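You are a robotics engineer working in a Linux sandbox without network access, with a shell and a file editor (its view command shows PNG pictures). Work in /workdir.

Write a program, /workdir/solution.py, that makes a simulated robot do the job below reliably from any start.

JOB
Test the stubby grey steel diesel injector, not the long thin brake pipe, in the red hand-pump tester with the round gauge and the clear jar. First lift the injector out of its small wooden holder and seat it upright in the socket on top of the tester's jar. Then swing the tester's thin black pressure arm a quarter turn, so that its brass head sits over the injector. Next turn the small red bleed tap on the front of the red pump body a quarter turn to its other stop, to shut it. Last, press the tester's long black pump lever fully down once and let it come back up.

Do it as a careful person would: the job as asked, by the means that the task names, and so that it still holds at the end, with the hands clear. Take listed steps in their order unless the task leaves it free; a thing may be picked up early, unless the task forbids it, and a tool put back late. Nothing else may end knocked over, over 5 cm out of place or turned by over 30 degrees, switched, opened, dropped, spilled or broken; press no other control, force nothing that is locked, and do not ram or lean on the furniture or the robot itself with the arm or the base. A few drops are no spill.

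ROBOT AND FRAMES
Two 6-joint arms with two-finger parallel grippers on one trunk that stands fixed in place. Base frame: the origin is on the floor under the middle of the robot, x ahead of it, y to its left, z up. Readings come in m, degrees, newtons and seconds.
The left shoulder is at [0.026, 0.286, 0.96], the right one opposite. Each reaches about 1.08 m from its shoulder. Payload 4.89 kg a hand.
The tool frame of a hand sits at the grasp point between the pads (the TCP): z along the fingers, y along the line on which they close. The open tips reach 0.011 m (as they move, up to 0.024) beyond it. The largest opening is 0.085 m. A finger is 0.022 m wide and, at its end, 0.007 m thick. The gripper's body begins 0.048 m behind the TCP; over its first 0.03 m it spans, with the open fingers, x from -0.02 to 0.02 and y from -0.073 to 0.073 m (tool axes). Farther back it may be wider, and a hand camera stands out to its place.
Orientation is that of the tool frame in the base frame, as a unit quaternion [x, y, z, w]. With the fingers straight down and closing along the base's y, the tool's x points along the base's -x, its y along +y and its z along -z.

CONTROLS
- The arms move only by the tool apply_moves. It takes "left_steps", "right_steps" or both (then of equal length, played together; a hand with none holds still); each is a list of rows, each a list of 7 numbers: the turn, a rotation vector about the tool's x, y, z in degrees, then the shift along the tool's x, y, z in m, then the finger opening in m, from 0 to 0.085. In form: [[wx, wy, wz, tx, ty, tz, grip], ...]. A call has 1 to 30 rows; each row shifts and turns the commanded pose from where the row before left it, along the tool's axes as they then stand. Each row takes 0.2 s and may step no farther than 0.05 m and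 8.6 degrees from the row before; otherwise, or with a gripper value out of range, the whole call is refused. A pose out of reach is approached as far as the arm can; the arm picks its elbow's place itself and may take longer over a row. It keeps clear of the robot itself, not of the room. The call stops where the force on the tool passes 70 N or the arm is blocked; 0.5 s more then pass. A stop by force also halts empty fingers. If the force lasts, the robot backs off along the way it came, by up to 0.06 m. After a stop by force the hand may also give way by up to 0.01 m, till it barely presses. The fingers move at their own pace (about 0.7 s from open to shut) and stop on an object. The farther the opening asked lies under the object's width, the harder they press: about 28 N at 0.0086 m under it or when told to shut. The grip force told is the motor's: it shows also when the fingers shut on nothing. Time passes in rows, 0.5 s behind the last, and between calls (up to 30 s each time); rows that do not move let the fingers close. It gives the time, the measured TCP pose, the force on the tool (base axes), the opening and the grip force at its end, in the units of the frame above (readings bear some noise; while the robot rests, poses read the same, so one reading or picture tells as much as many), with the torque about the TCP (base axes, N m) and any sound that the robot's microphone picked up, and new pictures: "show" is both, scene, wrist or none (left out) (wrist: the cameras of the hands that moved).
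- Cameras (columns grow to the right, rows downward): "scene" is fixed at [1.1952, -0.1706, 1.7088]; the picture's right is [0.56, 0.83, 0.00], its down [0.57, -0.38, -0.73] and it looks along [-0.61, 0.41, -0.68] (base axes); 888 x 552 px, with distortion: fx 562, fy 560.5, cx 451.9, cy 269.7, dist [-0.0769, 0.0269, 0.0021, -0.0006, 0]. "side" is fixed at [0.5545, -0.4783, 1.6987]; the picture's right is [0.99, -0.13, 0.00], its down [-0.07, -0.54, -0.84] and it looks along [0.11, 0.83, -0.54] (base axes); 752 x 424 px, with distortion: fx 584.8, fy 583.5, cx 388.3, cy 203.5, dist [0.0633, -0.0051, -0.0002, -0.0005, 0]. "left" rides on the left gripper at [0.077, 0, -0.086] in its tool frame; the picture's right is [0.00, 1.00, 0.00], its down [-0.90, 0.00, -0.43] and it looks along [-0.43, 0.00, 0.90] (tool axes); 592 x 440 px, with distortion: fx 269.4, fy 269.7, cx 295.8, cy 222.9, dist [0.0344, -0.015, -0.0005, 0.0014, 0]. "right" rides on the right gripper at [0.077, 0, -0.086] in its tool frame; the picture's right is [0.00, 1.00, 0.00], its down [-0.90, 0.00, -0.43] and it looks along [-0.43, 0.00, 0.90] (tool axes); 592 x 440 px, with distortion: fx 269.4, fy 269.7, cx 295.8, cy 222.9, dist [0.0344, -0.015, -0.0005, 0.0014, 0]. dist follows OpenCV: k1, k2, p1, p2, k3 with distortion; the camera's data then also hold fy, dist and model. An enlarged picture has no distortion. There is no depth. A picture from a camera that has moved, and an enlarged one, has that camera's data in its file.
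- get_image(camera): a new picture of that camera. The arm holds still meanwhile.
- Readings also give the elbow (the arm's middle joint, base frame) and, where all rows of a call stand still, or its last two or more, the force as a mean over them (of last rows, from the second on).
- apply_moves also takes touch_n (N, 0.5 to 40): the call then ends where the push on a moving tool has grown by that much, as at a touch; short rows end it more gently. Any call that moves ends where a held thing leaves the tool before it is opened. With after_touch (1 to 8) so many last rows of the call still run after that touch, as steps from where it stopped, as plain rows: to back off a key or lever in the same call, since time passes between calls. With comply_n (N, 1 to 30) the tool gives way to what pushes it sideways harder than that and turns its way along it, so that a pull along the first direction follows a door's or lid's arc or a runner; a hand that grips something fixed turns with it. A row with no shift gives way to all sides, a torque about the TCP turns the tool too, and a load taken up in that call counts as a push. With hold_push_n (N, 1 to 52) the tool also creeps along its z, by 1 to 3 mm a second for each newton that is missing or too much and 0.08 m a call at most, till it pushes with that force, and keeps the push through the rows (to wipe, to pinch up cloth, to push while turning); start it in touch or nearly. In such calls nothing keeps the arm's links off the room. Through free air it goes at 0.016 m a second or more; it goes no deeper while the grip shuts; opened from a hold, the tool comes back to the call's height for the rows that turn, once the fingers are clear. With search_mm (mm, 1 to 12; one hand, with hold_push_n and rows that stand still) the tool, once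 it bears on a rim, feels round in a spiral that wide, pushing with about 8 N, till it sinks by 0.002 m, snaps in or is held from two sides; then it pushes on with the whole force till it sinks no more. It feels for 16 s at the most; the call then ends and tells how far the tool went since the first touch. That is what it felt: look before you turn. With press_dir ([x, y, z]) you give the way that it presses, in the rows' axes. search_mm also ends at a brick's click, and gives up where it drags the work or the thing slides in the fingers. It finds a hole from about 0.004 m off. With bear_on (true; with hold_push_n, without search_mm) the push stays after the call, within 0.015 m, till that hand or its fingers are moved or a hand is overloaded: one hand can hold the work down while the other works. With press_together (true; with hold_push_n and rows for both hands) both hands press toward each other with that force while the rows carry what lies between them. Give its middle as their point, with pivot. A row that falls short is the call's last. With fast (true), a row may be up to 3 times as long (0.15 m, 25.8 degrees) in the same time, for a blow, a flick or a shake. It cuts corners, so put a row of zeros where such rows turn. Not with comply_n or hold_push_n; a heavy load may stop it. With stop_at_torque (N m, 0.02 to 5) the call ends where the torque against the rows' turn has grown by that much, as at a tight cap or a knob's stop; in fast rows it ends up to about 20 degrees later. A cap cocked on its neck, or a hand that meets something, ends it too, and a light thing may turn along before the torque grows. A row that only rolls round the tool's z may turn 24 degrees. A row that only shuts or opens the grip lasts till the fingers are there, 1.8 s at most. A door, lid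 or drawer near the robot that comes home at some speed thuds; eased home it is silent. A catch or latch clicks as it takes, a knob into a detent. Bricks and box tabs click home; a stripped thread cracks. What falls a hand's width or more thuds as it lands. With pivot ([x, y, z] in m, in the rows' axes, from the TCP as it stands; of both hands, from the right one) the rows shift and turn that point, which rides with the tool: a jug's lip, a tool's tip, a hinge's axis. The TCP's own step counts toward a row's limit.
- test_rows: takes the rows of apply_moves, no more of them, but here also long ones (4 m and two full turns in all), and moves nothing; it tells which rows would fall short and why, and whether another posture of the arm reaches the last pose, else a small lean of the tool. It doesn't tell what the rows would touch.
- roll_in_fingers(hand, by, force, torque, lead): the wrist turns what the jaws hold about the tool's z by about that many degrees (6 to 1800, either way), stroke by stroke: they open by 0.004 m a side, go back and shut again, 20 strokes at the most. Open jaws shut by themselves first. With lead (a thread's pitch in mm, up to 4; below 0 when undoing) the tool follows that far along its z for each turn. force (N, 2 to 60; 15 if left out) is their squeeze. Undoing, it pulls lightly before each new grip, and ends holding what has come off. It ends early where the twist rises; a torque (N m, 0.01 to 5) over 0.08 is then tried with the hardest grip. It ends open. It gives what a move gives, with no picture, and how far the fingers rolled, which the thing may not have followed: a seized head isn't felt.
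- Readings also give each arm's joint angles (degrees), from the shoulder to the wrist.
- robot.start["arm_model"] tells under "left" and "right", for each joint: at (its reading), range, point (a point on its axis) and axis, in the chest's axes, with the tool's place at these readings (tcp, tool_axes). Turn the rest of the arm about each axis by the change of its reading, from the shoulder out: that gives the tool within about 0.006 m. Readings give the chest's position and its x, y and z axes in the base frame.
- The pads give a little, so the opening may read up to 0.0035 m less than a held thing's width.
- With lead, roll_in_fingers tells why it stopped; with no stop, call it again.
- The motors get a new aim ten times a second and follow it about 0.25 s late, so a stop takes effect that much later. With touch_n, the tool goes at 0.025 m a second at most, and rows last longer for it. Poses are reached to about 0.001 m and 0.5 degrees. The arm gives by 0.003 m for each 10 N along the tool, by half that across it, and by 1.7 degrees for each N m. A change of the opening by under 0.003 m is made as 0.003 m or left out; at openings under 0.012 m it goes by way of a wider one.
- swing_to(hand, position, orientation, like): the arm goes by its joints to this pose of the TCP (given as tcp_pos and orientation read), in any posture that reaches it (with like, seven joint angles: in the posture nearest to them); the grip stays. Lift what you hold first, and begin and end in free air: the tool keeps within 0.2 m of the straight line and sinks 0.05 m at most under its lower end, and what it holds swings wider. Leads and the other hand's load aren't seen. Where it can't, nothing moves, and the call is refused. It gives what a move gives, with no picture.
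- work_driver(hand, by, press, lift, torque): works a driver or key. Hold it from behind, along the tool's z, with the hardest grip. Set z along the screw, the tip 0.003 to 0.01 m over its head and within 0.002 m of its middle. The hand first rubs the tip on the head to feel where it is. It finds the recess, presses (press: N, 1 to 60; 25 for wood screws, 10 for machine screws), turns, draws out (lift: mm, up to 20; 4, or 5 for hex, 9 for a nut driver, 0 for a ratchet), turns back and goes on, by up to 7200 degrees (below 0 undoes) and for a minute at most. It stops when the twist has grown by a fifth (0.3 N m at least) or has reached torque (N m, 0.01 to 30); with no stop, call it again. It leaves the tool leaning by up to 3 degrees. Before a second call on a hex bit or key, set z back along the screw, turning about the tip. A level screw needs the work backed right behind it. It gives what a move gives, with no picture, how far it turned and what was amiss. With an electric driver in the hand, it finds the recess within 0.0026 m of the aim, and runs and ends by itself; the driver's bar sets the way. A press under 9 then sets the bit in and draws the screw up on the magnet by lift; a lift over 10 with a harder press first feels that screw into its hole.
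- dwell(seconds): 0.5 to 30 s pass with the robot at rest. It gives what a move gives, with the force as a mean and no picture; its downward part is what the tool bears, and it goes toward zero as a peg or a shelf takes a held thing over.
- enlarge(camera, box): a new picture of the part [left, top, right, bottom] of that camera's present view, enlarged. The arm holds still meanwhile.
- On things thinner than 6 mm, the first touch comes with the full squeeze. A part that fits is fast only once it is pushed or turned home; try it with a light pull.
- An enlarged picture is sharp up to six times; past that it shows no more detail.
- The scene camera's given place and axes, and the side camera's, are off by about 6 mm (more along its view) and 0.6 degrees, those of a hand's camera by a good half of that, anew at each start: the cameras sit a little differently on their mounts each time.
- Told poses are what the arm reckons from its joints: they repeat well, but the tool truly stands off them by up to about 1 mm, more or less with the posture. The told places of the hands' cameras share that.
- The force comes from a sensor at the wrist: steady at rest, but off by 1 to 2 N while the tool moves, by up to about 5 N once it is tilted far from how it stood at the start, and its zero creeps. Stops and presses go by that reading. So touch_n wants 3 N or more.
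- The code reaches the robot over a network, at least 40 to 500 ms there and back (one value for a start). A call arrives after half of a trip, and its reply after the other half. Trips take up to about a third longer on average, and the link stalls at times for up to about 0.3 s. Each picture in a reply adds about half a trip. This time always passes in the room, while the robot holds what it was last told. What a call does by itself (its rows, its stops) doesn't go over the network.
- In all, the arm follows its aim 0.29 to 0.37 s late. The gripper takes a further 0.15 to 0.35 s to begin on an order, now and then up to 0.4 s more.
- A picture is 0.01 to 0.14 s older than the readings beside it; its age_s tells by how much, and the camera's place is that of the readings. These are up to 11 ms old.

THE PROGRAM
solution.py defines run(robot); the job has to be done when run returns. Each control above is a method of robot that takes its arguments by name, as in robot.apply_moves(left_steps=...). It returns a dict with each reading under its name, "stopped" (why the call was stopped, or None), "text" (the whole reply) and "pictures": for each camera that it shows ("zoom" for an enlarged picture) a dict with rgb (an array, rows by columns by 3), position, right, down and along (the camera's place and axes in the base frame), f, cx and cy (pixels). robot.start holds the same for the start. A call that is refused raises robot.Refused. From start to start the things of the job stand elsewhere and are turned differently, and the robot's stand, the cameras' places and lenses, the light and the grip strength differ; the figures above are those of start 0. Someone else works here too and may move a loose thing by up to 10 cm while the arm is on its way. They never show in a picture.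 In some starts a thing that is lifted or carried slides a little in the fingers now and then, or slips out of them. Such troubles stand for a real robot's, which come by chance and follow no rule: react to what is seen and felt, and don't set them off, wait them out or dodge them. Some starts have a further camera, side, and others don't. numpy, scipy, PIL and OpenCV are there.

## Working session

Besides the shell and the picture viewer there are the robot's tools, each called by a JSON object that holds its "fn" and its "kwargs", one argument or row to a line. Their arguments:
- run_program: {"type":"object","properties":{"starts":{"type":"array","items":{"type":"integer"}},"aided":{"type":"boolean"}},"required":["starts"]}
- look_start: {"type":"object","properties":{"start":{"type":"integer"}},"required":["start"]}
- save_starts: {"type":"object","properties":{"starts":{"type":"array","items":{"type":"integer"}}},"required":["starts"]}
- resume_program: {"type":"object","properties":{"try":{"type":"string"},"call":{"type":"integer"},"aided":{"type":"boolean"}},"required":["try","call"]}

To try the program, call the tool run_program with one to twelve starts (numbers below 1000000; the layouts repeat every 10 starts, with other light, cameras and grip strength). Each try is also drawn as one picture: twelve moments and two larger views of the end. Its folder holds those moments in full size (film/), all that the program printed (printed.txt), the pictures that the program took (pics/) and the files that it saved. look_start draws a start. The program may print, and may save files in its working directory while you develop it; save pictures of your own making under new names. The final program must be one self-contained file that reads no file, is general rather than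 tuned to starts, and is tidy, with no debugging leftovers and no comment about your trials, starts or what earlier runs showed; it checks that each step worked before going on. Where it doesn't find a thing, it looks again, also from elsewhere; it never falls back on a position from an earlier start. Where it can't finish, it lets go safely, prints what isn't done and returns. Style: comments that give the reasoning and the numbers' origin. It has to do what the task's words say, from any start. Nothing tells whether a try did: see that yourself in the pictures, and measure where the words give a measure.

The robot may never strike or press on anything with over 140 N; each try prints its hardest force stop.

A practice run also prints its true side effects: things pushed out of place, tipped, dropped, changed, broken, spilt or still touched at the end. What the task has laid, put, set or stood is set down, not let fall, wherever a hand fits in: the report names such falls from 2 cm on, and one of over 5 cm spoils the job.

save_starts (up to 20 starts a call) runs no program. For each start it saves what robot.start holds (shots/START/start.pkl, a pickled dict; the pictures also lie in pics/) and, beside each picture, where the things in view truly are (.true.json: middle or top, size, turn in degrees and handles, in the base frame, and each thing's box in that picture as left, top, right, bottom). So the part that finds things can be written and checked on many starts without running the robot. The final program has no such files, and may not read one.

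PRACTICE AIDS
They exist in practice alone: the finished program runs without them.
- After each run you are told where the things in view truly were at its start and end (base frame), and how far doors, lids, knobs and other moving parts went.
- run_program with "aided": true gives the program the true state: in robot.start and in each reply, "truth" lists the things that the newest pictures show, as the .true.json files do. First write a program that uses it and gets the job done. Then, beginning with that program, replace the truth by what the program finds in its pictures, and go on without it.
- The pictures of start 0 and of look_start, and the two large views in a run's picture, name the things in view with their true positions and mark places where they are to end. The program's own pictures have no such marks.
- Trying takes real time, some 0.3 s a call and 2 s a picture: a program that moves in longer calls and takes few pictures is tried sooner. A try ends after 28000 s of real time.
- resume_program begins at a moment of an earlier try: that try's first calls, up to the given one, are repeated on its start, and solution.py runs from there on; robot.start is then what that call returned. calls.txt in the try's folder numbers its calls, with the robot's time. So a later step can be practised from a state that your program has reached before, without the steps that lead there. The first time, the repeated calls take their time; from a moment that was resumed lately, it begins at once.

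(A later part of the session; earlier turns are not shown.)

```bash
cd /workdir && cat src/a_head.py src/c_arm.py
```

```text
"""Test a diesel injector in the hand-pump nozzle tester.

The tester, the injector and its holder are described as boxes and cylinders.
They are found by correlating a rough rendering with the pictures and then
placed precisely by fitting their outlines to the pictures' edges. All motions
are laid out in the tester's frame, checked for reach and clearance before they
are made, and confirmed afterwards by touch and by sight.

Lengths are in metres, angles in degrees. The things' sizes and colours were
measured in close-up pictures; the gripper's come from the robot's data.

Tester frame: origin on the bench top under the socket, x from the tester's
front to its back, y from the jar towards the pump, z up.
"""
from collections import namedtuple
from itertools import product

import cv2
import numpy as np
from scipy.spatial.transform import Rotation

X, Y, Z = np.eye(3)


class NotDone(Exception):
    """A step could not be carried out or confirmed."""


# ------------------------------------------------------------------ geometry

def unit(v):
    v = np.asarray(v, float)
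    return v / (np.linalg.norm(v, axis=-1, keepdims=True) + 1e-12)


def rot(axis, degrees):
    return Rotation.from_rotvec(unit(axis) * degrees, degrees=True).as_matrix()


def angle_between(a, b):
    return np.degrees(np.arccos(np.clip(unit(a) @ unit(b), -1, 1)))


def heading_of(v):
    return np.degrees(np.arctan2(v[1], v[0]))


class Pose:
    """A frame: its origin p and its axes, the columns of R."""

    def __init__(self, p=(0, 0, 0), R=np.eye(3)):
        self.p, self.R = np.array(p, float), R

    def __matmul__(self, other):
        if isinstance(other, Pose):
            return Pose(self @ other.p, self.R @ other.R)
        return np.asarray(other, float) @ self.R.T + self.p

    def inverse(self):
        return Pose(-self.p @ self.R, self.R.T)

    def shifted(self, by):
        return Pose(self.p + by, self.R)

    def backed(self, by):
        return self.shifted(-by * self.R[:, 2])

    def facing(self, direction):
        """This frame, turned about its z till its x points as nearly as it can along direction."""
        z = self.R[:, 2]
        y = unit(np.cross(z, direction))
        return Pose(self.p, np.column_stack([np.cross(y, z), y, z]))

    def steps_to(self, goal, step, turn):
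        """Evenly spaced poses on the straight way to goal, goal included."""
        spin = Rotation.from_matrix(self.R.T @ goal.R).as_rotvec(degrees=True)
        angle = np.linalg.norm(spin)
        count = int(max(np.linalg.norm(goal.p - self.p) / step, angle / turn)) + 1
        return [Pose(self.p + s * (goal.p - self.p), self.R @ rot(spin, s * angle))
                for s in np.arange(1, count + 1) / count]


# A box, or a cylinder about its third axis. Paint is the colour of its upward
# and of its upright faces; parts without paint are not looked for in pictures.
Part = namedtuple('Part', 'name round centre axes half paint')


def box(name, low, high, paint=None):
    low, high = np.array(low, float), np.array(high, float)
    return Part(name, False, (low + high) / 2, np.eye(3), abs(high - low) / 2, paint)


def rod(name, a, b, radius, paint=None):
    a, b = np.array(a, float), np.array(b, float)
    z = unit(b - a)
    x = unit(np.cross((0.36, 0.8, 0.48), z))  # any direction along which no part lies
    return Part(name, True, (a + b) / 2, np.column_stack([x, np.cross(z, x), z]),
                np.array([radius, radius, np.linalg.norm(b - a) / 2]), paint)


def post(name, x, y, bottom, top, radius, paint=None):
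    return rod(name, (x, y, bottom), (x, y, top), radius, paint)


def placed(parts, pose):
    return [q._replace(centre=pose @ q.centre, axes=pose.R @ q.axes) for q in parts]


def distance_to(part, points):
    """Distance of points from a part's surface, negative inside."""
    q = abs((points - part.centre) @ part.axes)
    d = np.c_[np.hypot(q[:, 0], q[:, 1]), q[:, 2]] - part.half[1:] if part.round else q - part.half
    return np.linalg.norm(np.maximum(d, 0), axis=1) + np.minimum(d.max(1), 0)


def ray_depth(part, eye, rays):
    """How far each ray from eye runs till it meets the part; inf if it misses."""
    o = (eye - part.centre) @ part.axes / part.half
    d = rays @ part.axes / part.half + 1e-12
    near, far = np.minimum((-1 - o) / d, (1 - o) / d), np.maximum((-1 - o) / d, (1 - o) / d)
    if part.round:
        a, b = (d[:, :2] ** 2).sum(1), d[:, :2] @ o[:2]
        root = np.sqrt(np.maximum(b * b - a * (o[:2] @ o[:2] - 1), 0))
        near, far = np.maximum(near[:, 2], (-b - root) / a), np.minimum(far[:, 2], (-b + root) / a)
    else:
        near, far = near.max(1), far.min(1)
    return np.where((near < far) & (near > 0), near, np.inf)


def outline(part, eye, spacing):
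    """Points and tangents of the part's edges seen from eye, in units of its half sizes."""
    o = (eye - part.centre) @ part.axes / part.half
    points, tangents, lines = [np.empty((0, 3))], [np.empty((0, 3))], []
    if part.round:
        away, facing = np.hypot(o[0], o[1]), np.arctan2(o[1], o[0])
        flat = part.half[2] < 0.0003  # the mouth of a bore: one circle and no flanks
        if away > 1 and not flat:
            flanks = facing + np.array([-1, 1]) * np.arccos(1 / away)
            lines = [(np.cos(a) * X + np.sin(a) * Y, Z) for a in flanks]
        count = int(np.clip(2 * np.pi * part.half[0] / spacing, 8, 48))
        for end in (1,) if flat else (-1, 1):
            a = np.arange(count) * 2 * np.pi / count
            a = a[(end * o[2] > 1) | (away * np.cos(a - facing) > 1), None]
            points.append(np.cos(a) * X + np.sin(a) * Y + end * Z)
            tangents.append(np.cos(a) * Y - np.sin(a) * X)
    else:
        for (along, u, v), s, t in product(((X, Y, Z), (Y, Z, X), (Z, X, Y)), (-1, 1), (-1, 1)):
            if (s * o @ u > 1) != (t * o @ v > 1):
                lines.append((s * u + t * v, along))
    for middle, along in lines:
        count = int(np.clip(2 * part.half @ along / spacing, 1, 30))
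        points.append(middle + ((2 * np.arange(count)[:, None] + 1) / count - 1) * along)
        tangents.append(np.tile(along, (count, 1)))
    return np.vstack(points), np.vstack(tangents)


# ---------------------------------------------------------------- the things

BENCH_HEIGHT = 0.86  # where the search begins; the edge fit then measures it

BENCH = ((180, 155, 120), (180, 155, 120))
WOOD = ((205, 150, 100), (80, 45, 25))
PLATE = ((78, 76, 78), (30, 30, 30))
BLACK = ((70, 74, 80), (22, 22, 24))
HOLE = ((25, 22, 22), (25, 22, 22))
STEEL = ((150, 135, 135), (48, 36, 32))
RED = ((225, 65, 65), (125, 22, 20))
FUEL = ((250, 245, 130), (160, 130, 40))
BRASS = ((185, 135, 65), (90, 60, 25))

SOCKET_FLOOR, SOCKET_RIM = 0.100, 0.124
PLATE_TOP = 0.005
HOLDER_TOP, CUP_RIM, CUP_SPACING = 0.012, 0.0354, 0.06
INJECTOR_LENGTH, HEX_RADIUS, HEX_FLAT = 0.08, 0.014, 0.0125


class Control(namedtuple('Control', 'name pivot axis rest travel grip radius')):
    """A hinged handle. It points along rest and turns about axis by travel to its
    other stop; grip gives the span of its sleeve from the pivot, radius its radius."""

    def direction(self, angle):
        return rot(self.axis, angle) @ self.rest

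    def point(self, angle, distance):
        return np.array(self.pivot) + distance * self.direction(angle)

    def onward(self, angle):
        return np.cross(self.axis, self.direction(angle))

    def parts(self, angle, shank_radius, paint):
        inner, outer = (self.point(angle, distance) for distance in self.grip)
        return [rod(self.name, self.point(angle, 0.008), inner, shank_radius, STEEL),
                rod(self.name, inner, outer, self.radius, paint)]


PRESSURE_ARM = Control('pressure arm', (0.06, 0, 0.2), -Z, -Y, 90, (0.049, 0.109), 0.009)
TAP = Control('bleed tap', (-0.072, 0.13, 0.09), X, Z, 90, (0.023, 0.048), 0.008)
LEVER = Control('pump lever', (0.02, 0.203, 0.1), -Y, rot(Y, 36) @ -X, 35, (0.147, 0.236), 0.011)

# The brass head hangs under the pressure arm: its distance from the pivot, its
# radius, and how far its rim lies under the arm's axis.
HEAD_AT, HEAD_RADIUS, HEAD_DROP = 0.06, 0.022, 0.014


def tester_parts(arm=0, tap=0, lever=0):
    head = PRESSURE_ARM.point(arm, HEAD_AT) - HEAD_DROP * Z
    return [
        box('plate', (-0.09, -0.06, 0), (0.09, 0.22, PLATE_TOP), PLATE),
        *(post('bolt', x, y, PLATE_TOP, 0.0065, 0.0077, STEEL)
          for x, y in product((-0.078, 0.078), (-0.048, 0.208))),
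        post('jar', 0, 0, PLATE_TOP, SOCKET_FLOOR, 0.041),
        post('socket', 0, 0, SOCKET_FLOOR, SOCKET_RIM, 0.0297, STEEL),
        post('socket', 0, 0, SOCKET_RIM, SOCKET_RIM + 0.0002, 0.013, HOLE),
        box('pump', (-0.038, 0.102, PLATE_TOP), (0.038, 0.178, 0.118), RED),
        post('fuel', 0, 0.14, 0.12, 0.1805, 0.028, FUEL),
        post('reservoir', 0, 0.14, 0.12, 0.2, 0.031),
        rod('gauge', (0.026, 0.08, 0.25), (0.049, 0.08, 0.25), 0.04, STEEL),
        post('gauge post', 0.06, 0.08, PLATE_TOP, 0.233, 0.0066, STEEL),
        post('arm post', 0.06, 0, PLATE_TOP, 0.193, 0.0066, STEEL),
        post('arm post', 0.06, 0, 0.193, 0.207, 0.0092, STEEL),
        rod('tap stem', (-0.08, 0.13, 0.09), (-0.04, 0.13, 0.09), 0.007, BRASS),
        rod('head', head - 0.003 * Z, head, HEAD_RADIUS - 0.0005, BRASS),
        *PRESSURE_ARM.parts(arm, 0.0047, BLACK),
        *TAP.parts(tap, 0.004, RED),
        *LEVER.parts(lever, 0.006, BLACK)]


# The injector stands on the origin along z. Its hexagon comes last: as that may be
# turned any way, only the round parts before it have a known outline.
INJECTOR = [post('injector', 0, 0, bottom, top, radius, STEEL) for bottom, top, radius in (
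    (0.001, 0.008, 0.0066), (0.008, 0.031, 0.0112), (0.045, 0.0619, 0.0109),
    (0.065, INJECTOR_LENGTH, 0.006), (0.031, 0.045, HEX_RADIUS))]

# The holder's origin is the floor of the cup that the injector is in.
HOLDER = [
    box('holder', (-0.03, -CUP_SPACING - 0.029, -HOLDER_TOP), (0.03, 0.029, 0), WOOD),
    *(post('cup', 0, y, 0, CUP_RIM - HOLDER_TOP, 0.0184, BLACK) for y in (0, -CUP_SPACING)),
    *(post('cup', 0, y, CUP_RIM - HOLDER_TOP, CUP_RIM - HOLDER_TOP + 0.0002, 0.0132, HOLE)
      for y in (0, -CUP_SPACING))]

# In the tester's frame: the bench, and the room on both sides of the tester. What stands
# there is not surveyed, so the hand keeps to the lane between.
SURROUNDINGS = [box('bench', (-0.4, -0.3, -0.1), (0.5, 1, 0)),
                box('left side', (-0.35, 0.36, 0), (0.5, 1, 0.45)),
                box('right side', (-0.15, -1, 0), (0.5, -0.33, 0.22))]

# --------------------------------------------------------------- the gripper

OPEN = 0.085
PAD_HALF_WIDTH, PAD_THICKNESS = 0.011, 0.0075


def tip_reach(opening):
    """How far the tips lie beyond the TCP: they swing on links 57.5 mm long,
    from 11 mm when open to 24 mm when shut."""
    return np.sqrt(0.0575 ** 2 - (opening / 2 - 0.0057) ** 2) - 0.033


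def pad_outline(opening):
    """The pads' edges that the hand's camera sees against the room, and their outward directions."""
    inner, outer, tip = opening / 2 + 0.0004, opening / 2 + 0.0067, tip_reach(opening)
    edges = [np.c_[np.linspace(a, b, 10), np.tile(outward, (10, 1))] for a, b, outward in (
        ((0.01, inner + 0.001, tip - 0.002), (0.01, outer - 0.001, tip - 0.002), X),  # rounded corner
        ((0.006, inner, tip), (-0.006, inner, tip), -Y),
        ((-PAD_HALF_WIDTH, inner, tip - 0.006), (-PAD_HALF_WIDTH, inner, tip - 0.026), -Y))]
    both = np.vstack([edge * (1, side, 1, 1, side, 1) for edge in edges for side in (-1, 1)])
    return both[:, :3], both[:, 3:]


def string_of_balls(a, b, radius):
    count = int(np.linalg.norm(np.subtract(b, a)) / radius) + 2
    return np.c_[np.linspace(a, b, count), np.full(count, radius)]


def hand_balls(opening):
    """The gripper as balls (x, y, z, radius) in the tool frame."""
    half, tip = opening / 2, tip_reach(opening)
    balls = [string_of_balls((0, 0, -0.1), (0, 0, -0.24), 0.04),  # body and wrist
             [(0.085, 0, -0.1, 0.025), (-0.052, 0, -0.105, 0.03)]]  # camera; box opposite it
    for x, y in product((-1, 1), (-1, 1)):
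        for a, b, radius in (  # pad, outer link, inner link
                ((0.007, half + 0.004, tip - 0.004), (0.007, half + 0.007, tip - 0.037), 0.004),
                ((0.006, half + 0.022, tip - 0.05), (0.006, 0.052 + half / 4, tip - 0.09), 0.01),
                ((0.01, half + 0.009, tip - 0.047), (0.01, 0.02, -0.075), 0.009)):
            balls.append(string_of_balls(a, b, radius) * (x, y, 1, 1))
    return np.vstack(balls)


def tool_axes(heading, tilt, roll=0):
    """Fingers tilted from straight down towards heading; unrolled, the camera trails below."""
    return rot(Z, heading) @ rot(Y, -tilt) @ np.diag([-1.0, 1, -1]) @ rot(Z, roll)




# -------------------------------------------------------------------- moving

class Arm:
    """One arm: its kinematics, its readings and the pose it was last sent to."""

    def __init__(self, robot, hand):
        self.robot, self.hand, self.reply = robot, hand, robot.start
        self.model = {key: np.array(value, float) for key, value in robot.start['arm_model'][hand].items()}
        self.chest = Pose(robot.start['chest position'], np.transpose(robot.start['chest axes']))
        self.aim, self.opening = self.pose(), OPEN

    def read(self, name):
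        return np.array(self.reply[f'{self.hand}_{name}'], float)

    def pose(self):
        return Pose(self.read('tcp_pos'), Rotation.from_quat(self.read('orientation')).as_matrix())

    def forward(self, joints):
        """The tool's pose, and a point on and the direction of each joint's axis."""
        turns = Rotation.from_rotvec(self.model['axis'] * (joints - self.model['at'])[:, None], degrees=True)
        frame, points, axes = self.chest, [], []
        for point, axis, turn in zip(self.model['point'], self.model['axis'], turns.as_matrix()):
            points.append(frame @ point)
            axes.append(frame.R @ axis)
            frame = frame @ Pose(point - turn @ point, turn)
        return frame @ Pose(self.model['tcp'], self.model['tool_axes'].T), np.array(points), np.array(axes)

    def joints_for(self, goal):
        """Joint angles for a tool pose with the elbow as it is now; None if out of reach."""
        joints = self.read('joint angles')
        low, high = self.model['range'].T
        for _ in range(60):
            pose, points, axes = self.forward(joints)
            # Damped least squares; a radian counts as 0.3 m.
            miss = np.r_[goal.p - pose.p, 0.3 * Rotation.from_matrix(goal.R @ pose.R.T).as_rotvec()]
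            if np.linalg.norm(miss) < 0.0003:
                # A nearly straight elbow or a wrist at its limit would leave no room to correct.
                return joints if joints[3] > 10 and low[6] + 4 < joints[6] < high[6] - 4 else None
            slopes = np.r_[np.cross(axes, pose.p - points).T, 0.3 * axes.T]
            step = np.degrees(slopes.T @ np.linalg.solve(slopes @ slopes.T + 1e-4 * np.eye(6), miss))
            joints = joints + step * min(1, 20 / abs(step).max())
            joints = np.r_[np.clip(joints, low, high)[:6], (joints[6] + 180) % 360 - 180]
        return None

    def clearance(self, postures, obstacles, opening, load=()):
        """The least gap between the obstacles and the hand, its load or the links beyond the elbow."""
        carried, balls = np.vstack([hand_balls(opening), *load]), []
        for joints in postures:
            pose, points, _ = self.forward(joints)
            balls.append(np.c_[pose @ carried[:, :3], carried[:, 3]])
            balls.extend(string_of_balls(a, b, 0.06) for a, b in zip(points[3:], points[4:]))
        balls = np.vstack(balls)
        return min((distance_to(q, balls[:, :3]) - balls[:, 3]).min() for q in obstacles)

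    def move(self, poses, step=0.01, **options):
        """Go through poses on straight lines, in rows of at most step. Tells why it stopped early."""
        rows = []
        for goal in poses:
            for pose in self.aim.steps_to(goal, step, 7):
                change = self.aim.inverse() @ pose
                turn = Rotation.from_matrix(change.R).as_rotvec(degrees=True)
                rows.append(np.r_[turn, change.p, self.opening].tolist())
                self.aim = pose
        for first in range(0, len(rows), 30):
            self.reply = self.robot.apply_moves(**{f'{self.hand}_steps': rows[first:first + 30]}, **options)
            if self.reply['stopped']:
                self.aim = self.pose()
                break
        return self.reply['stopped']

    def grip(self, opening):
        if opening != self.opening:
            self.opening = opening
            self.move([self.aim])

    def plan(self, goal, obstacles, load=()):
        """Postures that lead to goal through free air, by the lowest clear route; None if none is found.

        The legs are laid out in joint angles, so the wrist never winds past its limit.
        The hand rises and sinks aslant only where something overhangs an end of the way.
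        """
        here, slants = self.pose(), [np.zeros(3), *(0.09 * rot(Z, turn) @ -X for turn in range(0, 360, 60))]
        level = max(here.p[2], goal.p[2])
        for first, last in product(slants, slants):
            routes = []
            for rise in (None, 0, 0.04, 0.08, 0.14, 0.2):
                above = [] if rise is None else [end.shifted(aside + (level + rise - end.p[2]) * Z)
                                                 for end, aside in ((here, first), (goal, last))]
                stops = [self.read('joint angles'), *map(self.joints_for, [*above, goal])]
                if all(joints is not None for joints in stops):
                    postures = np.vstack([np.linspace(a, b, int(abs(a - b).max() / 5) + 2)[1:]
                                          for a, b in zip(stops, stops[1:])])
                    gap = self.clearance(postures, obstacles, self.read('grip_width'), load)
                    if gap > 0.002:  # room beyond 2 cm is not worth a detour
                        routes.append((min(gap, 0.02) - 0.002 * len(routes), postures))
            if routes:
                return max(routes, key=lambda route: route[0])[1]
        return None

    def travel(self, goal, obstacles, load, step):
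        postures = self.plan(goal, obstacles, load)
        if postures is None:
            raise NotDone('there is no clear way for the hand')
        stopped = self.move([self.forward(joints)[0] for joints in postures[:-1]] + [goal], step)
        # Rows are relative, so small errors add up. Nothing pushes on the hand here,
        # which makes this the place to start afresh from the measured pose.
        self.aim = self.pose()
        if not stopped and np.linalg.norm(goal.p - self.aim.p) > 0.003:
            stopped = self.move([goal])
        if not stopped and np.linalg.norm(goal.p - self.pose().p) > 0.006:
            raise NotDone('the hand fell short of its goal')
        return stopped
```

```bash
cd /workdir && cat src/b_see.py
```

```text
# -------------------------------------------------------------------- seeing

GRAIN = 6  # the slope, in grey levels a pixel, from which on an edge stands out from the pictures' noise


def tone(rgb):
    """Log brightness and two log colour contrasts, so that light and cast become offsets."""
    r, g, b = np.moveaxis(np.log(np.asarray(rgb, np.float32) + 25), -1, 0)
    return np.stack([(r + g + b) / 3, 1.5 * (r - g), 1.5 * (g - b)], -1)


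def sample(image, pixels):
    pixels = pixels.astype(np.float32)
    return cv2.remap(image, pixels[..., 0], pixels[..., 1], cv2.INTER_LINEAR,
                     borderMode=cv2.BORDER_REPLICATE)


class Mount:
    """How far a camera sits off its told place: a rotation vector (radians) and a shift."""

    def __init__(self, on_hand):
        self.shift, self.error = np.zeros(3), np.zeros(6)
        # The stated 0.6 degrees and 6 mm. On a hand it is a good half of the angle,
        # and the shift is measured on the finger pads beforehand.
        self.spread = np.repeat([0.006, 0.00003] if on_hand else [0.0105, 0.006], 3)


class View:
    """One picture with its camera; for a hand's camera also the tool's pose and opening."""

    def __init__(self, picture, mount, tool=None, opening=OPEN):
        self.mount, self.rgb = mount, picture['rgb']
        self.told = Pose(picture['position'],
                         np.column_stack([picture[k] for k in ('right', 'down', 'along')]))
        self.focal = np.array([picture['f'], picture.get('fy', picture['f'])])
        self.middle = np.array([picture['cx'], picture['cy']])
        self.dist = np.array(picture.get('dist', np.zeros(5)), float)
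        self.size = np.array(self.rgb.shape[1::-1])
        # The root brings out edges between dark things.
        self.smooth = cv2.GaussianBlur(16 * np.sqrt(self.rgb.astype(np.float32) + 8), (0, 0), 0.8)
        self.tone = tone(cv2.GaussianBlur(self.rgb, (0, 0), 1.2))
        self.hidden = np.zeros(self.rgb.shape[:2], np.uint8)
        self.tool, self.opening, self.pivot = tool, opening, np.zeros(3)
        if tool is not None:
            self.pivot = self.told.inverse() @ tool.p
            self._mask_gripper(tool, opening)

    def _mask_gripper(self, tool, opening):
        for *centre, radius in hand_balls(opening):
            local = self.pose().inverse() @ (tool @ centre)
            if unit(local)[2] > 0.5:
                pixel = self.project(tool @ centre)
                reach = self.focal[0] * (radius + 0.002) / local[2]
                cv2.circle(self.hidden, (int(pixel[0]), int(pixel[1])), int(reach), 1, -1)

    def pose(self):
        """The corrected pose. A hand's camera turns about the TCP, which keeps the pads in place."""
        turn = Pose(self.pivot, Rotation.from_rotvec(self.mount.error[:3]).as_matrix())
        return self.told @ turn @ Pose(self.mount.shift + self.mount.error[3:] - self.pivot)

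    def project(self, points):
        local = self.pose().inverse() @ points
        depth = np.maximum(local[..., 2], 1e-3)
        x, y = local[..., 0] / depth, local[..., 1] / depth
        k1, k2, p1, p2, k3 = self.dist
        r2 = np.minimum(x * x + y * y, 2.5)  # beyond the corners the polynomial would fold back
        k = 1 + r2 * (k1 + r2 * (k2 + r2 * k3))
        bent = np.stack([x * k + 2 * p1 * x * y + p2 * (r2 + 2 * x * x),
                         y * k + 2 * p2 * x * y + p1 * (r2 + 2 * y * y)], -1)
        return bent * self.focal + self.middle

    def rays(self, pixels):
        bent = (np.reshape(pixels, (-1, 1, 2)) - self.middle) / self.focal
        flat = cv2.undistortPoints(bent, np.eye(3), self.dist).reshape(-1, 2)
        return unit(np.c_[flat, np.ones(len(flat))]) @ self.pose().R.T

    def on_level(self, pixels, height):
        eye, rays = self.pose().p, self.rays(pixels)
        return eye + rays * (height - eye[2]) / np.minimum(rays[:, 2:], -1e-3)

    def shows(self, pixels):
        """Which pixels lie inside the picture and beside the gripper."""
        inside = ((pixels > 3) & (pixels < self.size - 4)).all(-1)
        column, row = pixels[inside].astype(int).T
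        inside[inside] = self.hidden[row, column] == 0
        return inside


def render(view, parts, level, cells):
    """A rough picture of parts and a border of bench: surface points, their colours,
    and which of them lie on the parts."""
    parts = [q for q in parts if q.paint]
    eye = view.pose().p
    cube = np.array(list(product((-1, 1), repeat=3)))
    corners = view.project(np.vstack([q.centre + (cube * q.half) @ q.axes.T for q in parts]))
    step = np.sqrt(np.prod(np.ptp(corners, axis=0) + 1) / cells)
    low, high = corners.min(0) - 2 * step, corners.max(0) + 2.5 * step
    grid = np.dstack(np.meshgrid(*(np.arange(a, b, step) for a, b in zip(low, high))))
    rays, points = view.rays(grid), view.on_level(grid, level)
    colours = np.tile(np.array(BENCH[0], float), (len(rays), 1))
    depths = np.array([ray_depth(q, eye, rays) for q in parts])
    solid = np.isfinite(depths.min(0))
    for index, q in enumerate(parts):
        own = solid & (depths.argmin(0) == index)
        points[own] = eye + rays[own] * depths[index, own, None]
        local = (points[own] - q.centre) @ q.axes / q.half
        normal = local * (abs(local) > 0.9999)
        if q.round:
            normal = np.where(abs(local[:, 2:]) > 0.9999, local * Z, local * (X + Y))
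        lit = np.clip(normal @ q.axes[2], 0, 1)[:, None]
        colours[own] = lit * q.paint[0] + (1 - lit) * q.paint[1]
    keep = cv2.dilate(solid.reshape(grid.shape[:2]).astype(np.uint8), np.ones((5, 5))).ravel() > 0
    return points[keep], colours[keep], solid[keep]


def correlate(view, image, points, expected, shifts):
    """For each shift of points, the correlation of image with expected, and the share seen."""
    pixels = view.project(points + shifts[:, None])
    weight = view.shows(pixels)[..., None].astype(np.float32)
    count = weight.sum(1, keepdims=True) + 1e-6
    a, b = ((v - (v * weight).sum(1, keepdims=True) / count) * weight
            for v in (np.atleast_3d(sample(image, pixels)), expected[None].astype(np.float32)))
    aa, bb = (a * a).sum((1, 2)), (b * b).sum((1, 2))
    # A pattern with under half the expected contrast, such as a stain, is marked down.
    score = (a * b).sum((1, 2)) / np.sqrt(np.maximum(aa, bb / 4) * bb + 1e-9)
    return score, weight.mean((1, 2))


def likeness(views, parts, level, shifts, cells):
    """How well the views show parts at each shift, from -1 to 1."""
    total, seen = np.zeros(len(shifts)), np.zeros(len(shifts))
    for view in views:
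        if view.shows(view.project(parts[0].centre + shifts)).any():
            points, colours, _ = render(view, parts, level, cells)
            score, share = correlate(view, view.tone, points, tone(colours), shifts)
            total, seen = total + score * share, seen + share
    return total / np.maximum(seen, max(1, len(views) / 2))


def square_of_shifts(half, step):
    span = np.arange(-half, half + step / 2, step)
    return np.array([(x, y, 0) for x in span for y in span])


def edge_samples(view, parts, screens=()):
    """The outline of parts where nothing hides it, every 4 pixels: for each point its
    part, its place on the part, its pixel and the edge's normal in the picture."""
    eye, rows = view.pose().p, []
    for index, q in enumerate(parts):
        if q.paint:
            local, tangent = outline(q, eye, 4 * np.linalg.norm(q.centre - eye) / view.focal[0])
            rows.append(np.c_[np.full(len(local), index), local, q.centre + (local * q.half) @ q.axes.T,
                              unit((tangent * q.half) @ q.axes.T)])
    owner, local, points, tangents = np.split(np.vstack(rows), [1, 4, 7], axis=1)
    owner, pixels = owner[:, 0].astype(int), view.project(points)
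    seen = view.shows(pixels)
    rays, depth = unit(points - eye), np.linalg.norm(points - eye, axis=1)
    for index, q in enumerate([*parts, *screens]):
        if q.paint:
            seen &= (ray_depth(q, eye, rays) > depth - 0.0008) | (owner == index)
    normals = unit(view.project(points + 1e-4 * tangents) - pixels)[:, ::-1] * (1, -1)
    return owner[seen], local[seen], pixels[seen], normals[seen]


def on_parts(parts, owner, local):
    """Where the points that edge_samples gave lie in the room."""
    frames = np.array([q.axes * q.half for q in parts])[owner]
    return np.array([q.centre for q in parts])[owner] + np.einsum('nij,nj->ni', frames, local)


def nearest_edges(view, pixels, normals, reach):
    """Offset along each normal to the likeliest edge within reach pixels, and its contrast."""
    if not len(pixels):
        return np.empty(0), np.empty(0)
    offsets = np.arange(-np.ceil(reach) - 1.5, np.ceil(reach) + 1.6, 0.5)
    line = pixels[:, None] + offsets[:, None] * normals[:, None]
    along = normals[:, None, ::-1] * (1, -1)
    profile = np.mean([sample(view.smooth, line + s * along) for s in (-1.5, 0, 1.5)], axis=0)
    slope = np.linalg.norm(profile[:, 2:] - profile[:, :-2], axis=2)
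    before, here, after, offsets = slope[:, :-2], slope[:, 1:-1], slope[:, 2:], offsets[2:-2]
    peak = (here >= before) & (here > after) & (here > GRAIN)
    best = (peak * np.sqrt(here) * np.exp(-(offsets / reach) ** 2)).argmax(1)
    before, here, after, peak = (v[np.arange(len(best)), best] for v in (before, here, after, peak))
    between = 0.25 * (before - after) / np.minimum(before - 2 * here + after, -1e-6)
    return offsets[best] + peak * between, peak * here


def in_pixels(view, parts, length):
    return length * view.focal[0] / np.linalg.norm(parts[0].centre - view.pose().p)


def support(views, parts, screens=()):
    """The share of the parts' visible outline that has an edge within 0.7 mm or a pixel."""
    hits = []
    for view in views:
        _, _, pixels, normals = edge_samples(view, parts, screens)
        near = max(1, in_pixels(view, parts, 0.0007))
        offset, contrast = nearest_edges(view, pixels, normals, 2 * near)
        hits.extend(np.minimum(contrast / 12, 1) * (abs(offset) < near))
    return np.sum(hits) / max(len(hits), 20)


def fit(build, start, spread, views, reach, screens=(), calibrate=False):
    """The values for which the outline of build(values) lies best on the views' edges.

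    Robust Gauss-Newton steps, while the search for edges narrows from reach to
    two pixels. Spread says how far each value may be expected to lie from start.
    With calibrate the cameras' mounts are solved for too.
    """
    mounts = list(dict.fromkeys(view.mount for view in views)) if calibrate else []
    count = len(start)
    prior = np.r_[start, np.zeros(6 * len(mounts))]
    spread = np.concatenate([spread, *(mount.spread for mount in mounts)])
    values = np.concatenate([start, *(mount.error for mount in mounts)]).astype(float)

    def apply(values):
        for mount, error in zip(mounts, values[count:].reshape(-1, 6)):
            mount.error = error
        return build(values[:count])

    def misses(values, matches):
        parts = apply(values)
        return np.concatenate([((view.project(on_parts(parts, owner, local)) - target) * normals).sum(1)
                               for view, owner, local, target, normals in matches])

    for length in np.r_[reach, np.geomspace(reach, 0.001, 6), 0.001]:
        parts, matches = apply(values), []
        for view in views:
            window = max(2, in_pixels(view, parts, length))
            owner, local, pixels, normals = edge_samples(view, parts, screens)
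            offset, contrast = nearest_edges(view, pixels, normals, window)
            found = contrast > 0
            # Misses are counted in quarters of the window.
            matches.append((view, owner[found], local[found],
                            (pixels + offset[:, None] * normals)[found], normals[found] * 4 / window))
        miss = misses(values, matches)
        slopes = np.column_stack([(misses(values + 0.01 * nudge, matches) - miss) / 0.01
                                  for nudge in np.diag(spread)])
        step = np.zeros(len(values))
        for _ in range(4):
            weighted = slopes.T / (1 + (miss + slopes @ step) ** 2)
            step = -np.linalg.solve(weighted @ slopes + np.eye(len(values)),
                                    weighted @ miss + (values - prior) / spread)
        values = values + step * spread
    apply(values)
    return values[:count]


def fit_pose(parts, pose, spread, views, reach, screens=(), calibrate=False):
    """Refine the pose of rigid parts. Spread: shifts along and turns about the pose's axes."""
    def varied(v):
        return pose @ Pose(v[:3], Rotation.from_rotvec(v[3:], degrees=True).as_matrix())

    return varied(fit(lambda v: placed(parts, varied(v)), np.zeros(6), spread, views, reach,
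                      screens, calibrate))


def on_bench(shift, rise, turn):
    """The spread for a thing that stands level."""
    return shift, shift, rise, 0.001, 0.001, turn


def align_on_pads(views):
    """Tie a hand's camera to its tool: find the shift that puts the pads' outline
    where the pictures turn from black inside it to bright outside."""
    mount = views[0].mount
    mount.shift = np.zeros(3)
    for step in (0.0018, 0.0003):
        shifts = step * np.array(list(product(range(-8, 9), repeat=3)))
        scores = np.zeros(len(shifts))
        for view, side in product(views, (-1, 1)):
            points, outward = pad_outline(view.opening)
            points = view.tool @ (points + side * max(step / 2, 0.0003) * outward)
            pixels = view.project(points - (shifts @ view.told.R.T)[:, None])
            scores += side * sample(view.smooth, pixels).sum((1, 2))
        mount.shift = mount.shift + shifts[scores.argmax()]


def find_tester(view):
    """The likeliest pose of the tester in one picture, if any.

    Each large red patch within the arms' reach is tried as the pump, turned every way.
    """
    red = (view.tone[..., 1] - np.median(view.tone[..., 1]) > 0.75).astype(np.uint8)
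    _, _, stats, centres = cv2.connectedComponentsWithStats(
        cv2.morphologyEx(red, cv2.MORPH_CLOSE, np.ones((5, 5))))
    parts = tester_parts()
    pump = next(q.centre for q in parts if q.name == 'pump')

    def best_near(spot, headings, shifts):
        found = []
        for heading in headings:
            pose = Pose(spot, rot(Z, heading)) @ Pose(-pump)
            scores = likeness([view], placed(parts, pose), BENCH_HEIGHT, shifts, 1200)
            found.append((scores.max(), heading, pose.shifted(shifts[scores.argmax()])))
        return max(found, key=lambda entry: entry[0])

    best = 0, None
    for index in 1 + np.argsort(-stats[1:, cv2.CC_STAT_AREA])[:12]:
        spot = view.on_level(centres[index], BENCH_HEIGHT + pump[2])[0]
        pixel_size = np.linalg.norm(spot - view.pose().p) / view.focal[0]
        # Of the pump's faces, about 100 cm2 in sight, a tenth must show.
        if np.hypot(*spot[:2]) < 1.5 and 0.001 < stats[index, cv2.CC_STAT_AREA] * pixel_size ** 2 < 0.05:
            _, heading, pose = best_near(spot, range(0, 360, 15), square_of_shifts(0.045, 0.015))
            score, _, pose = best_near(pose @ pump, heading + np.arange(-9, 10, 3),
                                       square_of_shifts(0.016, 0.004))
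            if score > best[0]:
                best = score, pose
    return best[1]


def peaks(spots, scores, count):
    """Indices of the best scores whose spots lie at least 25 mm apart."""
    scores, chosen = scores.copy(), []
    for _ in range(count):
        chosen.append(scores.argmax())
        scores[np.linalg.norm(spots - spots[chosen[-1]], axis=1) < 0.025] = -np.inf
    return chosen


def bench_tiles(tester):
    """Middles of 12 cm tiles that cover the bench round the tester as far as an arm reaches."""
    return [tester @ (x, y, 0) for x, y in product(np.arange(-0.36, 0.25, 0.12), np.arange(-0.24, 0.61, 0.12))]


def find_holder(view, tester):
    """The likeliest pose of the holder with the injector in it.

    The injector in its cup looks the same from all sides, so that is swept over the
    bench first. The whole holder, with its wide cups, then tells it from the brake
    pipe's, whose cups are half as wide.
    """
    level, shifts = tester.p[2], square_of_shifts(0.06, 0.005)
    core = [post('holder', 0, 0, -HOLDER_TOP, 0, 0.027, WOOD), HOLDER[1], *INJECTOR]
    tiles = [tile + HOLDER_TOP * Z for tile in bench_tiles(tester)]
    spots = np.vstack([tile + shifts for tile in tiles])
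    scores = np.concatenate([likeness([view], placed(core, Pose(tile)), level, shifts, 160) for tile in tiles])
    found, shifts = [], square_of_shifts(0.006, 0.003)
    for index, heading in product(peaks(spots, scores, 6), range(0, 360, 15)):
        pose = Pose(spots[index], tester.R @ rot(Z, heading))
        scores = likeness([view], placed(HOLDER + INJECTOR, pose), level, shifts, 500)
        found.append((scores.max(), pose.shifted(shifts[scores.argmax()])))
    return max(found, key=lambda entry: entry[0])[1]


def edge_field(view, blur):
    """The picture's edge directions as doubled angles, so that it does not matter which side is darker."""
    gx, gy = (cv2.Sobel(view.smooth, cv2.CV_32F, *order, scale=1 / 8) for order in ((1, 0), (0, 1)))
    xx, xy, yy = (v.sum(-1) for v in (gx * gx, gx * gy, gy * gy))
    return cv2.GaussianBlur(np.dstack([xx - yy, 2 * xy]) / (xx + yy + GRAIN ** 2)[..., None], (0, 0), blur)


def sweep_injector(view, field, pose, shifts):
    """How well the edges run along the injector's outline, for each shift from pose."""
    parts = placed(INJECTOR, pose)
    owner, local, _, normals = edge_samples(view, parts)
    if len(owner) < 12:
        return np.zeros(len(shifts))
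    pixels = view.project(on_parts(parts, owner, local) + shifts[:, None])
    doubled = np.c_[normals[:, 0] ** 2 - normals[:, 1] ** 2, 2 * normals.prod(1)]
    return ((sample(field, pixels) * doubled).sum(-1) * view.shows(pixels)).mean(1)


def fit_injector(view, pose, spread, screens):
    """The support of the injector's round parts when fitted from pose, and the fitted pose."""
    for reach in (0.004, 0.002):
        pose = fit_pose(INJECTOR[:-1], pose, spread, [view], reach, [*screens, *placed(INJECTOR[-1:], pose)])
    *body, hexagon = placed(INJECTOR, pose)
    return support([view], body, [*screens, hexagon]), pose


def locate_injector(view, guesses, shifts, screens=()):
    """As fit_injector, but from the best of many guesses, each tried at all shifts."""
    field, swept = edge_field(view, in_pixels(view, placed(INJECTOR, guesses[0]), 0.0008)), []
    for pose in guesses:
        scores = sweep_injector(view, field, pose, shifts)
        swept.append((scores.max(), pose.shifted(shifts[scores.argmax()])))
    swept.sort(key=lambda entry: -entry[0])
    return max((fit_injector(view, pose, (0.004, 0.004, 0.004, 8, 8, 0.001), screens) for _, pose in swept[:4]),
               key=lambda entry: entry[0])


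def loose_spots(view, tester):
    """The three spots on the bench that look most like the injector's lower body.

    That steel is pinker than the yellowish wood and the grey plate, and paler than the red parts.
    """
    spots = tester @ np.dstack(np.meshgrid(np.arange(-0.33, 0.2, 0.003), np.arange(-0.21, 0.33, 0.003), HEX_FLAT))
    eye, pixels = view.pose().p, view.project(spots)
    seen, rays = view.shows(pixels), unit(spots - eye).reshape(-1, 3)
    for part in placed(tester_parts(), tester):
        if part.name not in ('plate', 'bolt', 'jar'):
            seen &= np.isinf(ray_depth(part, eye, rays)).reshape(seen.shape)
    pink = sample(view.tone, pixels) @ (0, 1, -0.6)
    pink -= np.median(pink[seen])
    pink *= cv2.erode((seen & (pink < 0.8)).astype(np.uint8), np.ones((7, 7)))
    scores = cv2.GaussianBlur(pink, (0, 0), 3) - np.maximum(cv2.GaussianBlur(pink, (0, 0), 12), 0)
    spots = spots.reshape(-1, 3)
    return spots[peaks(spots, scores.ravel(), 3)]


def loose_poses(spot):
    """The injector standing, leaning as in a bore, or lying, with its lower body at spot."""
    return [Pose(spot, rot(Z, heading) @ rot(Y, tilt)) @ Pose(-INJECTOR[1].centre)
            for tilt, step in ((0, 360), (12, 45), (90, 10)) for heading in range(0, 360, step)]
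```

```bash
cd /workdir && cat dev/wrap.py dev/inj.py dev/m_drop.py dev/m_rim.py dev/lg.sh dev/ed.py dev/lib.py
```

```text
# ===== development wrapper (not part of the final program)
import pickle, traceback
np.set_printoptions(precision=4, suppress=True, linewidth=200)
_LOG = []
def dbg(*a):
    _LOG.append(' '.join(str(round(float(x), 4) if isinstance(x, float) else x) for x in a))
_run = run
_VIEWS = []
_as_view = Job.as_view
def _rec_view(self, camera, picture):
    v = _as_view(self, camera, picture)
    f = lambda p: (p.p, p.R) if p else None
    _VIEWS.append(dict(camera=camera, picture=picture, tool=f(v.tool), opening=v.opening, mount=(v.mount.shift, v.mount.error),
                       where=[s.name for s in traceback.extract_stack()[-5:-1]], tester=f(self.tester), holder=f(self.holder),
                       held=f(self.held), injector=f(self.injector), angles=dict(self.angles), n=_Spy.n))
    _Spy.job = self
    return v
Job.as_view = _rec_view
class _Spy:
    n = 0
    job = None
    def __init__(s, robot): s.r = robot; s.start = robot.start; s.Refused = robot.Refused; s.fmax = 0; s.calls = []
    def __getattr__(s, name):
        def call(**kw):
            r = ('inject' in globals() and inject(s, name, kw)) or getattr(s.r, name)(**kw); _Spy.n += 1
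            if name == 'apply_moves':
                h = 'left' if 'left_steps' in kw else 'right'
                s.fmax = max(s.fmax, np.linalg.norm(r[h + '_ft_force']))
                snd = [l for l in r['text'].splitlines() if 'sound' in l or 'heard' in l or 'microph' in l]
                s.calls.append(f"{_Spy.n} t={r['time']} rows={len(kw[h + '_steps'])} {r[h + '_tcp_pos']} F={r[h + '_ft_force']} w={r[h + '_grip_width']} {r['stopped'] or ''} {snd or ''}")
                if snd or (r['stopped'] and 'as much as was asked' not in r['stopped']): dbg('!!', s.calls[-1])
                s.t = r['time']
            if r.get('truth'):
                s.calls.append('   truth ' + str([(t['name'][-6:], t.get('now')) if 'now' in t else (t.get('centre'), t.get('tilt'), t.get('yaw')) for t in r['truth'] if 'injector' in t['name'] or ('tester' in t['name'] and 'now' in t)]))
            return r
        return call
def run(robot):
    spy = _Spy(robot)
    try:
        _run(spy)
    except Exception:
        dbg('EXC', traceback.format_exc()); print(_LOG[-1][-300:])
    dbg('fmax', spy.fmax, 'time', spy.t, 'calls', _Spy.n)
    open('log.txt', 'w').write('\n'.join(_LOG) + '\n'); open('moves.txt', 'w').write('\n'.join(spy.calls) + '\n')
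    pickle.dump(_VIEWS, open('views.pkl', 'wb'))
# modes by start (keyed on a hash of the camera data): slip on the first carry, or a wrong in-hand estimate; only the seating step is run
_S = dict(done=False)
def _rng(spy): return np.random.default_rng(int(spy.start['pictures']['scene']['f'] * 10) + int(spy.start['pictures']['scene']['cx'] * 10))
def inject(spy, name, kw):
    job = _Spy.job
    if MODE != 'drop' or _S['done'] or name != 'apply_moves' or not job or job.held is None: return
    key = job.arm.hand + '_steps'; rows = kw[key]
    k = _S.setdefault('k', int(_rng(spy).integers(4, 31)))
    if k > len(rows): _S['k'] -= len(rows); return
    _S['done'] = True
    spy.r.apply_moves(**{key: rows[:k]})
    spy.r.apply_moves(**{key: [[0] * 6 + [0.04]]})
    r = dict(spy.r.apply_moves(**{key: [[0] * 7]})); r['stopped'] = 'injected slip'
    dbg('INJECT', k, len(rows))
    return r
_mh = Job.measure_held
def _measure(self):
    _mh(self); _S['m'] = _S.get('m', 0) + 1
    if MODE == 'rim' and _S['m'] == 2 and self.held:
        rng = _rng(self.robot); a = rng.uniform(0, 360); d = rng.uniform(.0035, .008)
        self.held = self.held @ Pose(d * rot(Z, a) @ X); dbg('INJECT', a, d)
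Job.measure_held = _measure
Job.swing_arm = Job.shut_tap = Job.pump = lambda self: None
MODE='drop'
MODE='rim'
#!/bin/sh
for d in /workdir/runs/$1_*; do echo == $d; sed -n "/${2:-INJECT}/,\$p" $d/log.txt | sed 's/np.float32//g; s/array//g; s/  */ /g' | cut -c1-${3:-140} | awk '/^loose/{if($2<0.45){next}} /^seated/{if($2<0.3){next}} /^holder|^place False|^ drive|^bleed|^pump|^pressure|^angle/{next} {print}'; done
def sub(s,a,b,new):
    i=s.index(a);j=s.index(b,i) if b else len(s);return s[:i]+new+s[j:]
def rep(s,a,b):
    assert s.count(a)==1,(a,s.count(a));return s.replace(a,b)
import os; os.environ['OMP_NUM_THREADS']='1';os.environ['OPENBLAS_NUM_THREADS']='1'
import pickle,json,time,glob,sys
for f in sorted(glob.glob('/workdir/src/*.py')): exec(compile(open(f).read(),f,'exec'))
np.set_printoptions(precision=2,suppress=True,linewidth=170)
def true_tester(things):
    T={t['name']:t for t in things};h=T['diesel nozzle tester holder'];R=rot(Z,h['yaw']+90)
    o=[np.array(h['top'])-.1*Z]
    for n,p in(('pressure pipe',(.06,0,.2)),('bleed tap',(-.072,.13,.09)),('pump lever',(.02,.195,.1))):
        if 'diesel nozzle tester '+n in T:o.append(T['diesel nozzle tester '+n]['pivot']-R@p)
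    return Pose(np.mean(o,0),R),np.array(T['diesel injector']['centre'])-.04*Z
def shot(i):
    s=pickle.load(open(f'/workdir/shots/{i}/start.pkl','rb'));return (s,*true_tester(json.load(open(f'/workdir/shots/{i}/pics/000_scene.true.json'))['things']))
def err(true,pose):
    d=true.inverse()@pose;return np.r_[d.p*1e3,Rotation.from_matrix(d.R).as_rotvec(degrees=True)]
def draw(view,parts,scale=1.5,pads=False,mask=False):
    _,_,uv,n=edge_samples(view,parts);rgb=view.rgb.copy()
    if pads: uv=np.r_[uv,view.project(view.tool@pad_outline(view.opening)[0])]
    if mask: rgb[view.hidden>0,2]=120
    im=cv2.resize(rgb,None,fx=scale,fy=scale,interpolation=cv2.INTER_CUBIC)[...,::-1].copy()
    for u in uv: cv2.circle(im,tuple(np.round((u+.5)*scale-.5).astype(int)),1,(0,255,0),-1)
    return im
def hview(S,k,m):
    p,R,w=S[k]['tcp'];return View(S[k],m,Pose(p,R),w)
def mont(ims,c,out='/tmp/m1.png'):
    ims=list(ims);h=max(i.shape[0] for i in ims);w=max(i.shape[1] for i in ims)
    ims=[np.pad(i,((0,h-i.shape[0]),(0,w-i.shape[1]),(0,0))) for i in ims]
    while len(ims)%c: ims.append(ims[0]*0)
    cv2.imwrite(out,np.vstack([np.hstack(ims[i:i+c]) for i in range(0,len(ims),c)]))
def load7(i):
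    S=pickle.load(open(f'/workdir/runs/007_start{i}/e.pkl','rb'));M=pickle.load(open('/workdir/dev/mounts.pkl','rb'))[i]
    m=Mount(True);m.shift,m.error=M[:2];return S,m,Pose(M[2],M[3])
def tfoot(S,k):
    return np.array([t for t in S[k]['truth'] if t['name']=='diesel injector'][0]['centre'])-.04*Z
def dbg(*a): print(*a)
def views(run):
    out=[]
    for d in pickle.load(open(f'/workdir/runs/{run}/views.pkl','rb')):
        m=Mount(d['tool'] is not None);m.shift,m.error=d['mount'];P=lambda k:Pose(*d[k]) if d[k] else None
        v=View(d['picture'],m,P('tool'),d['opening']);v.where=d['where'];v.zoom='dist' not in d['picture'];v.n=d['n'];v.camera=d['camera']
        v.tester,v.holder,v.held,v.injector,v.angles=P('tester'),P('holder'),P('held'),P('injector'),d['angles'];out.append(v)
    return out
```

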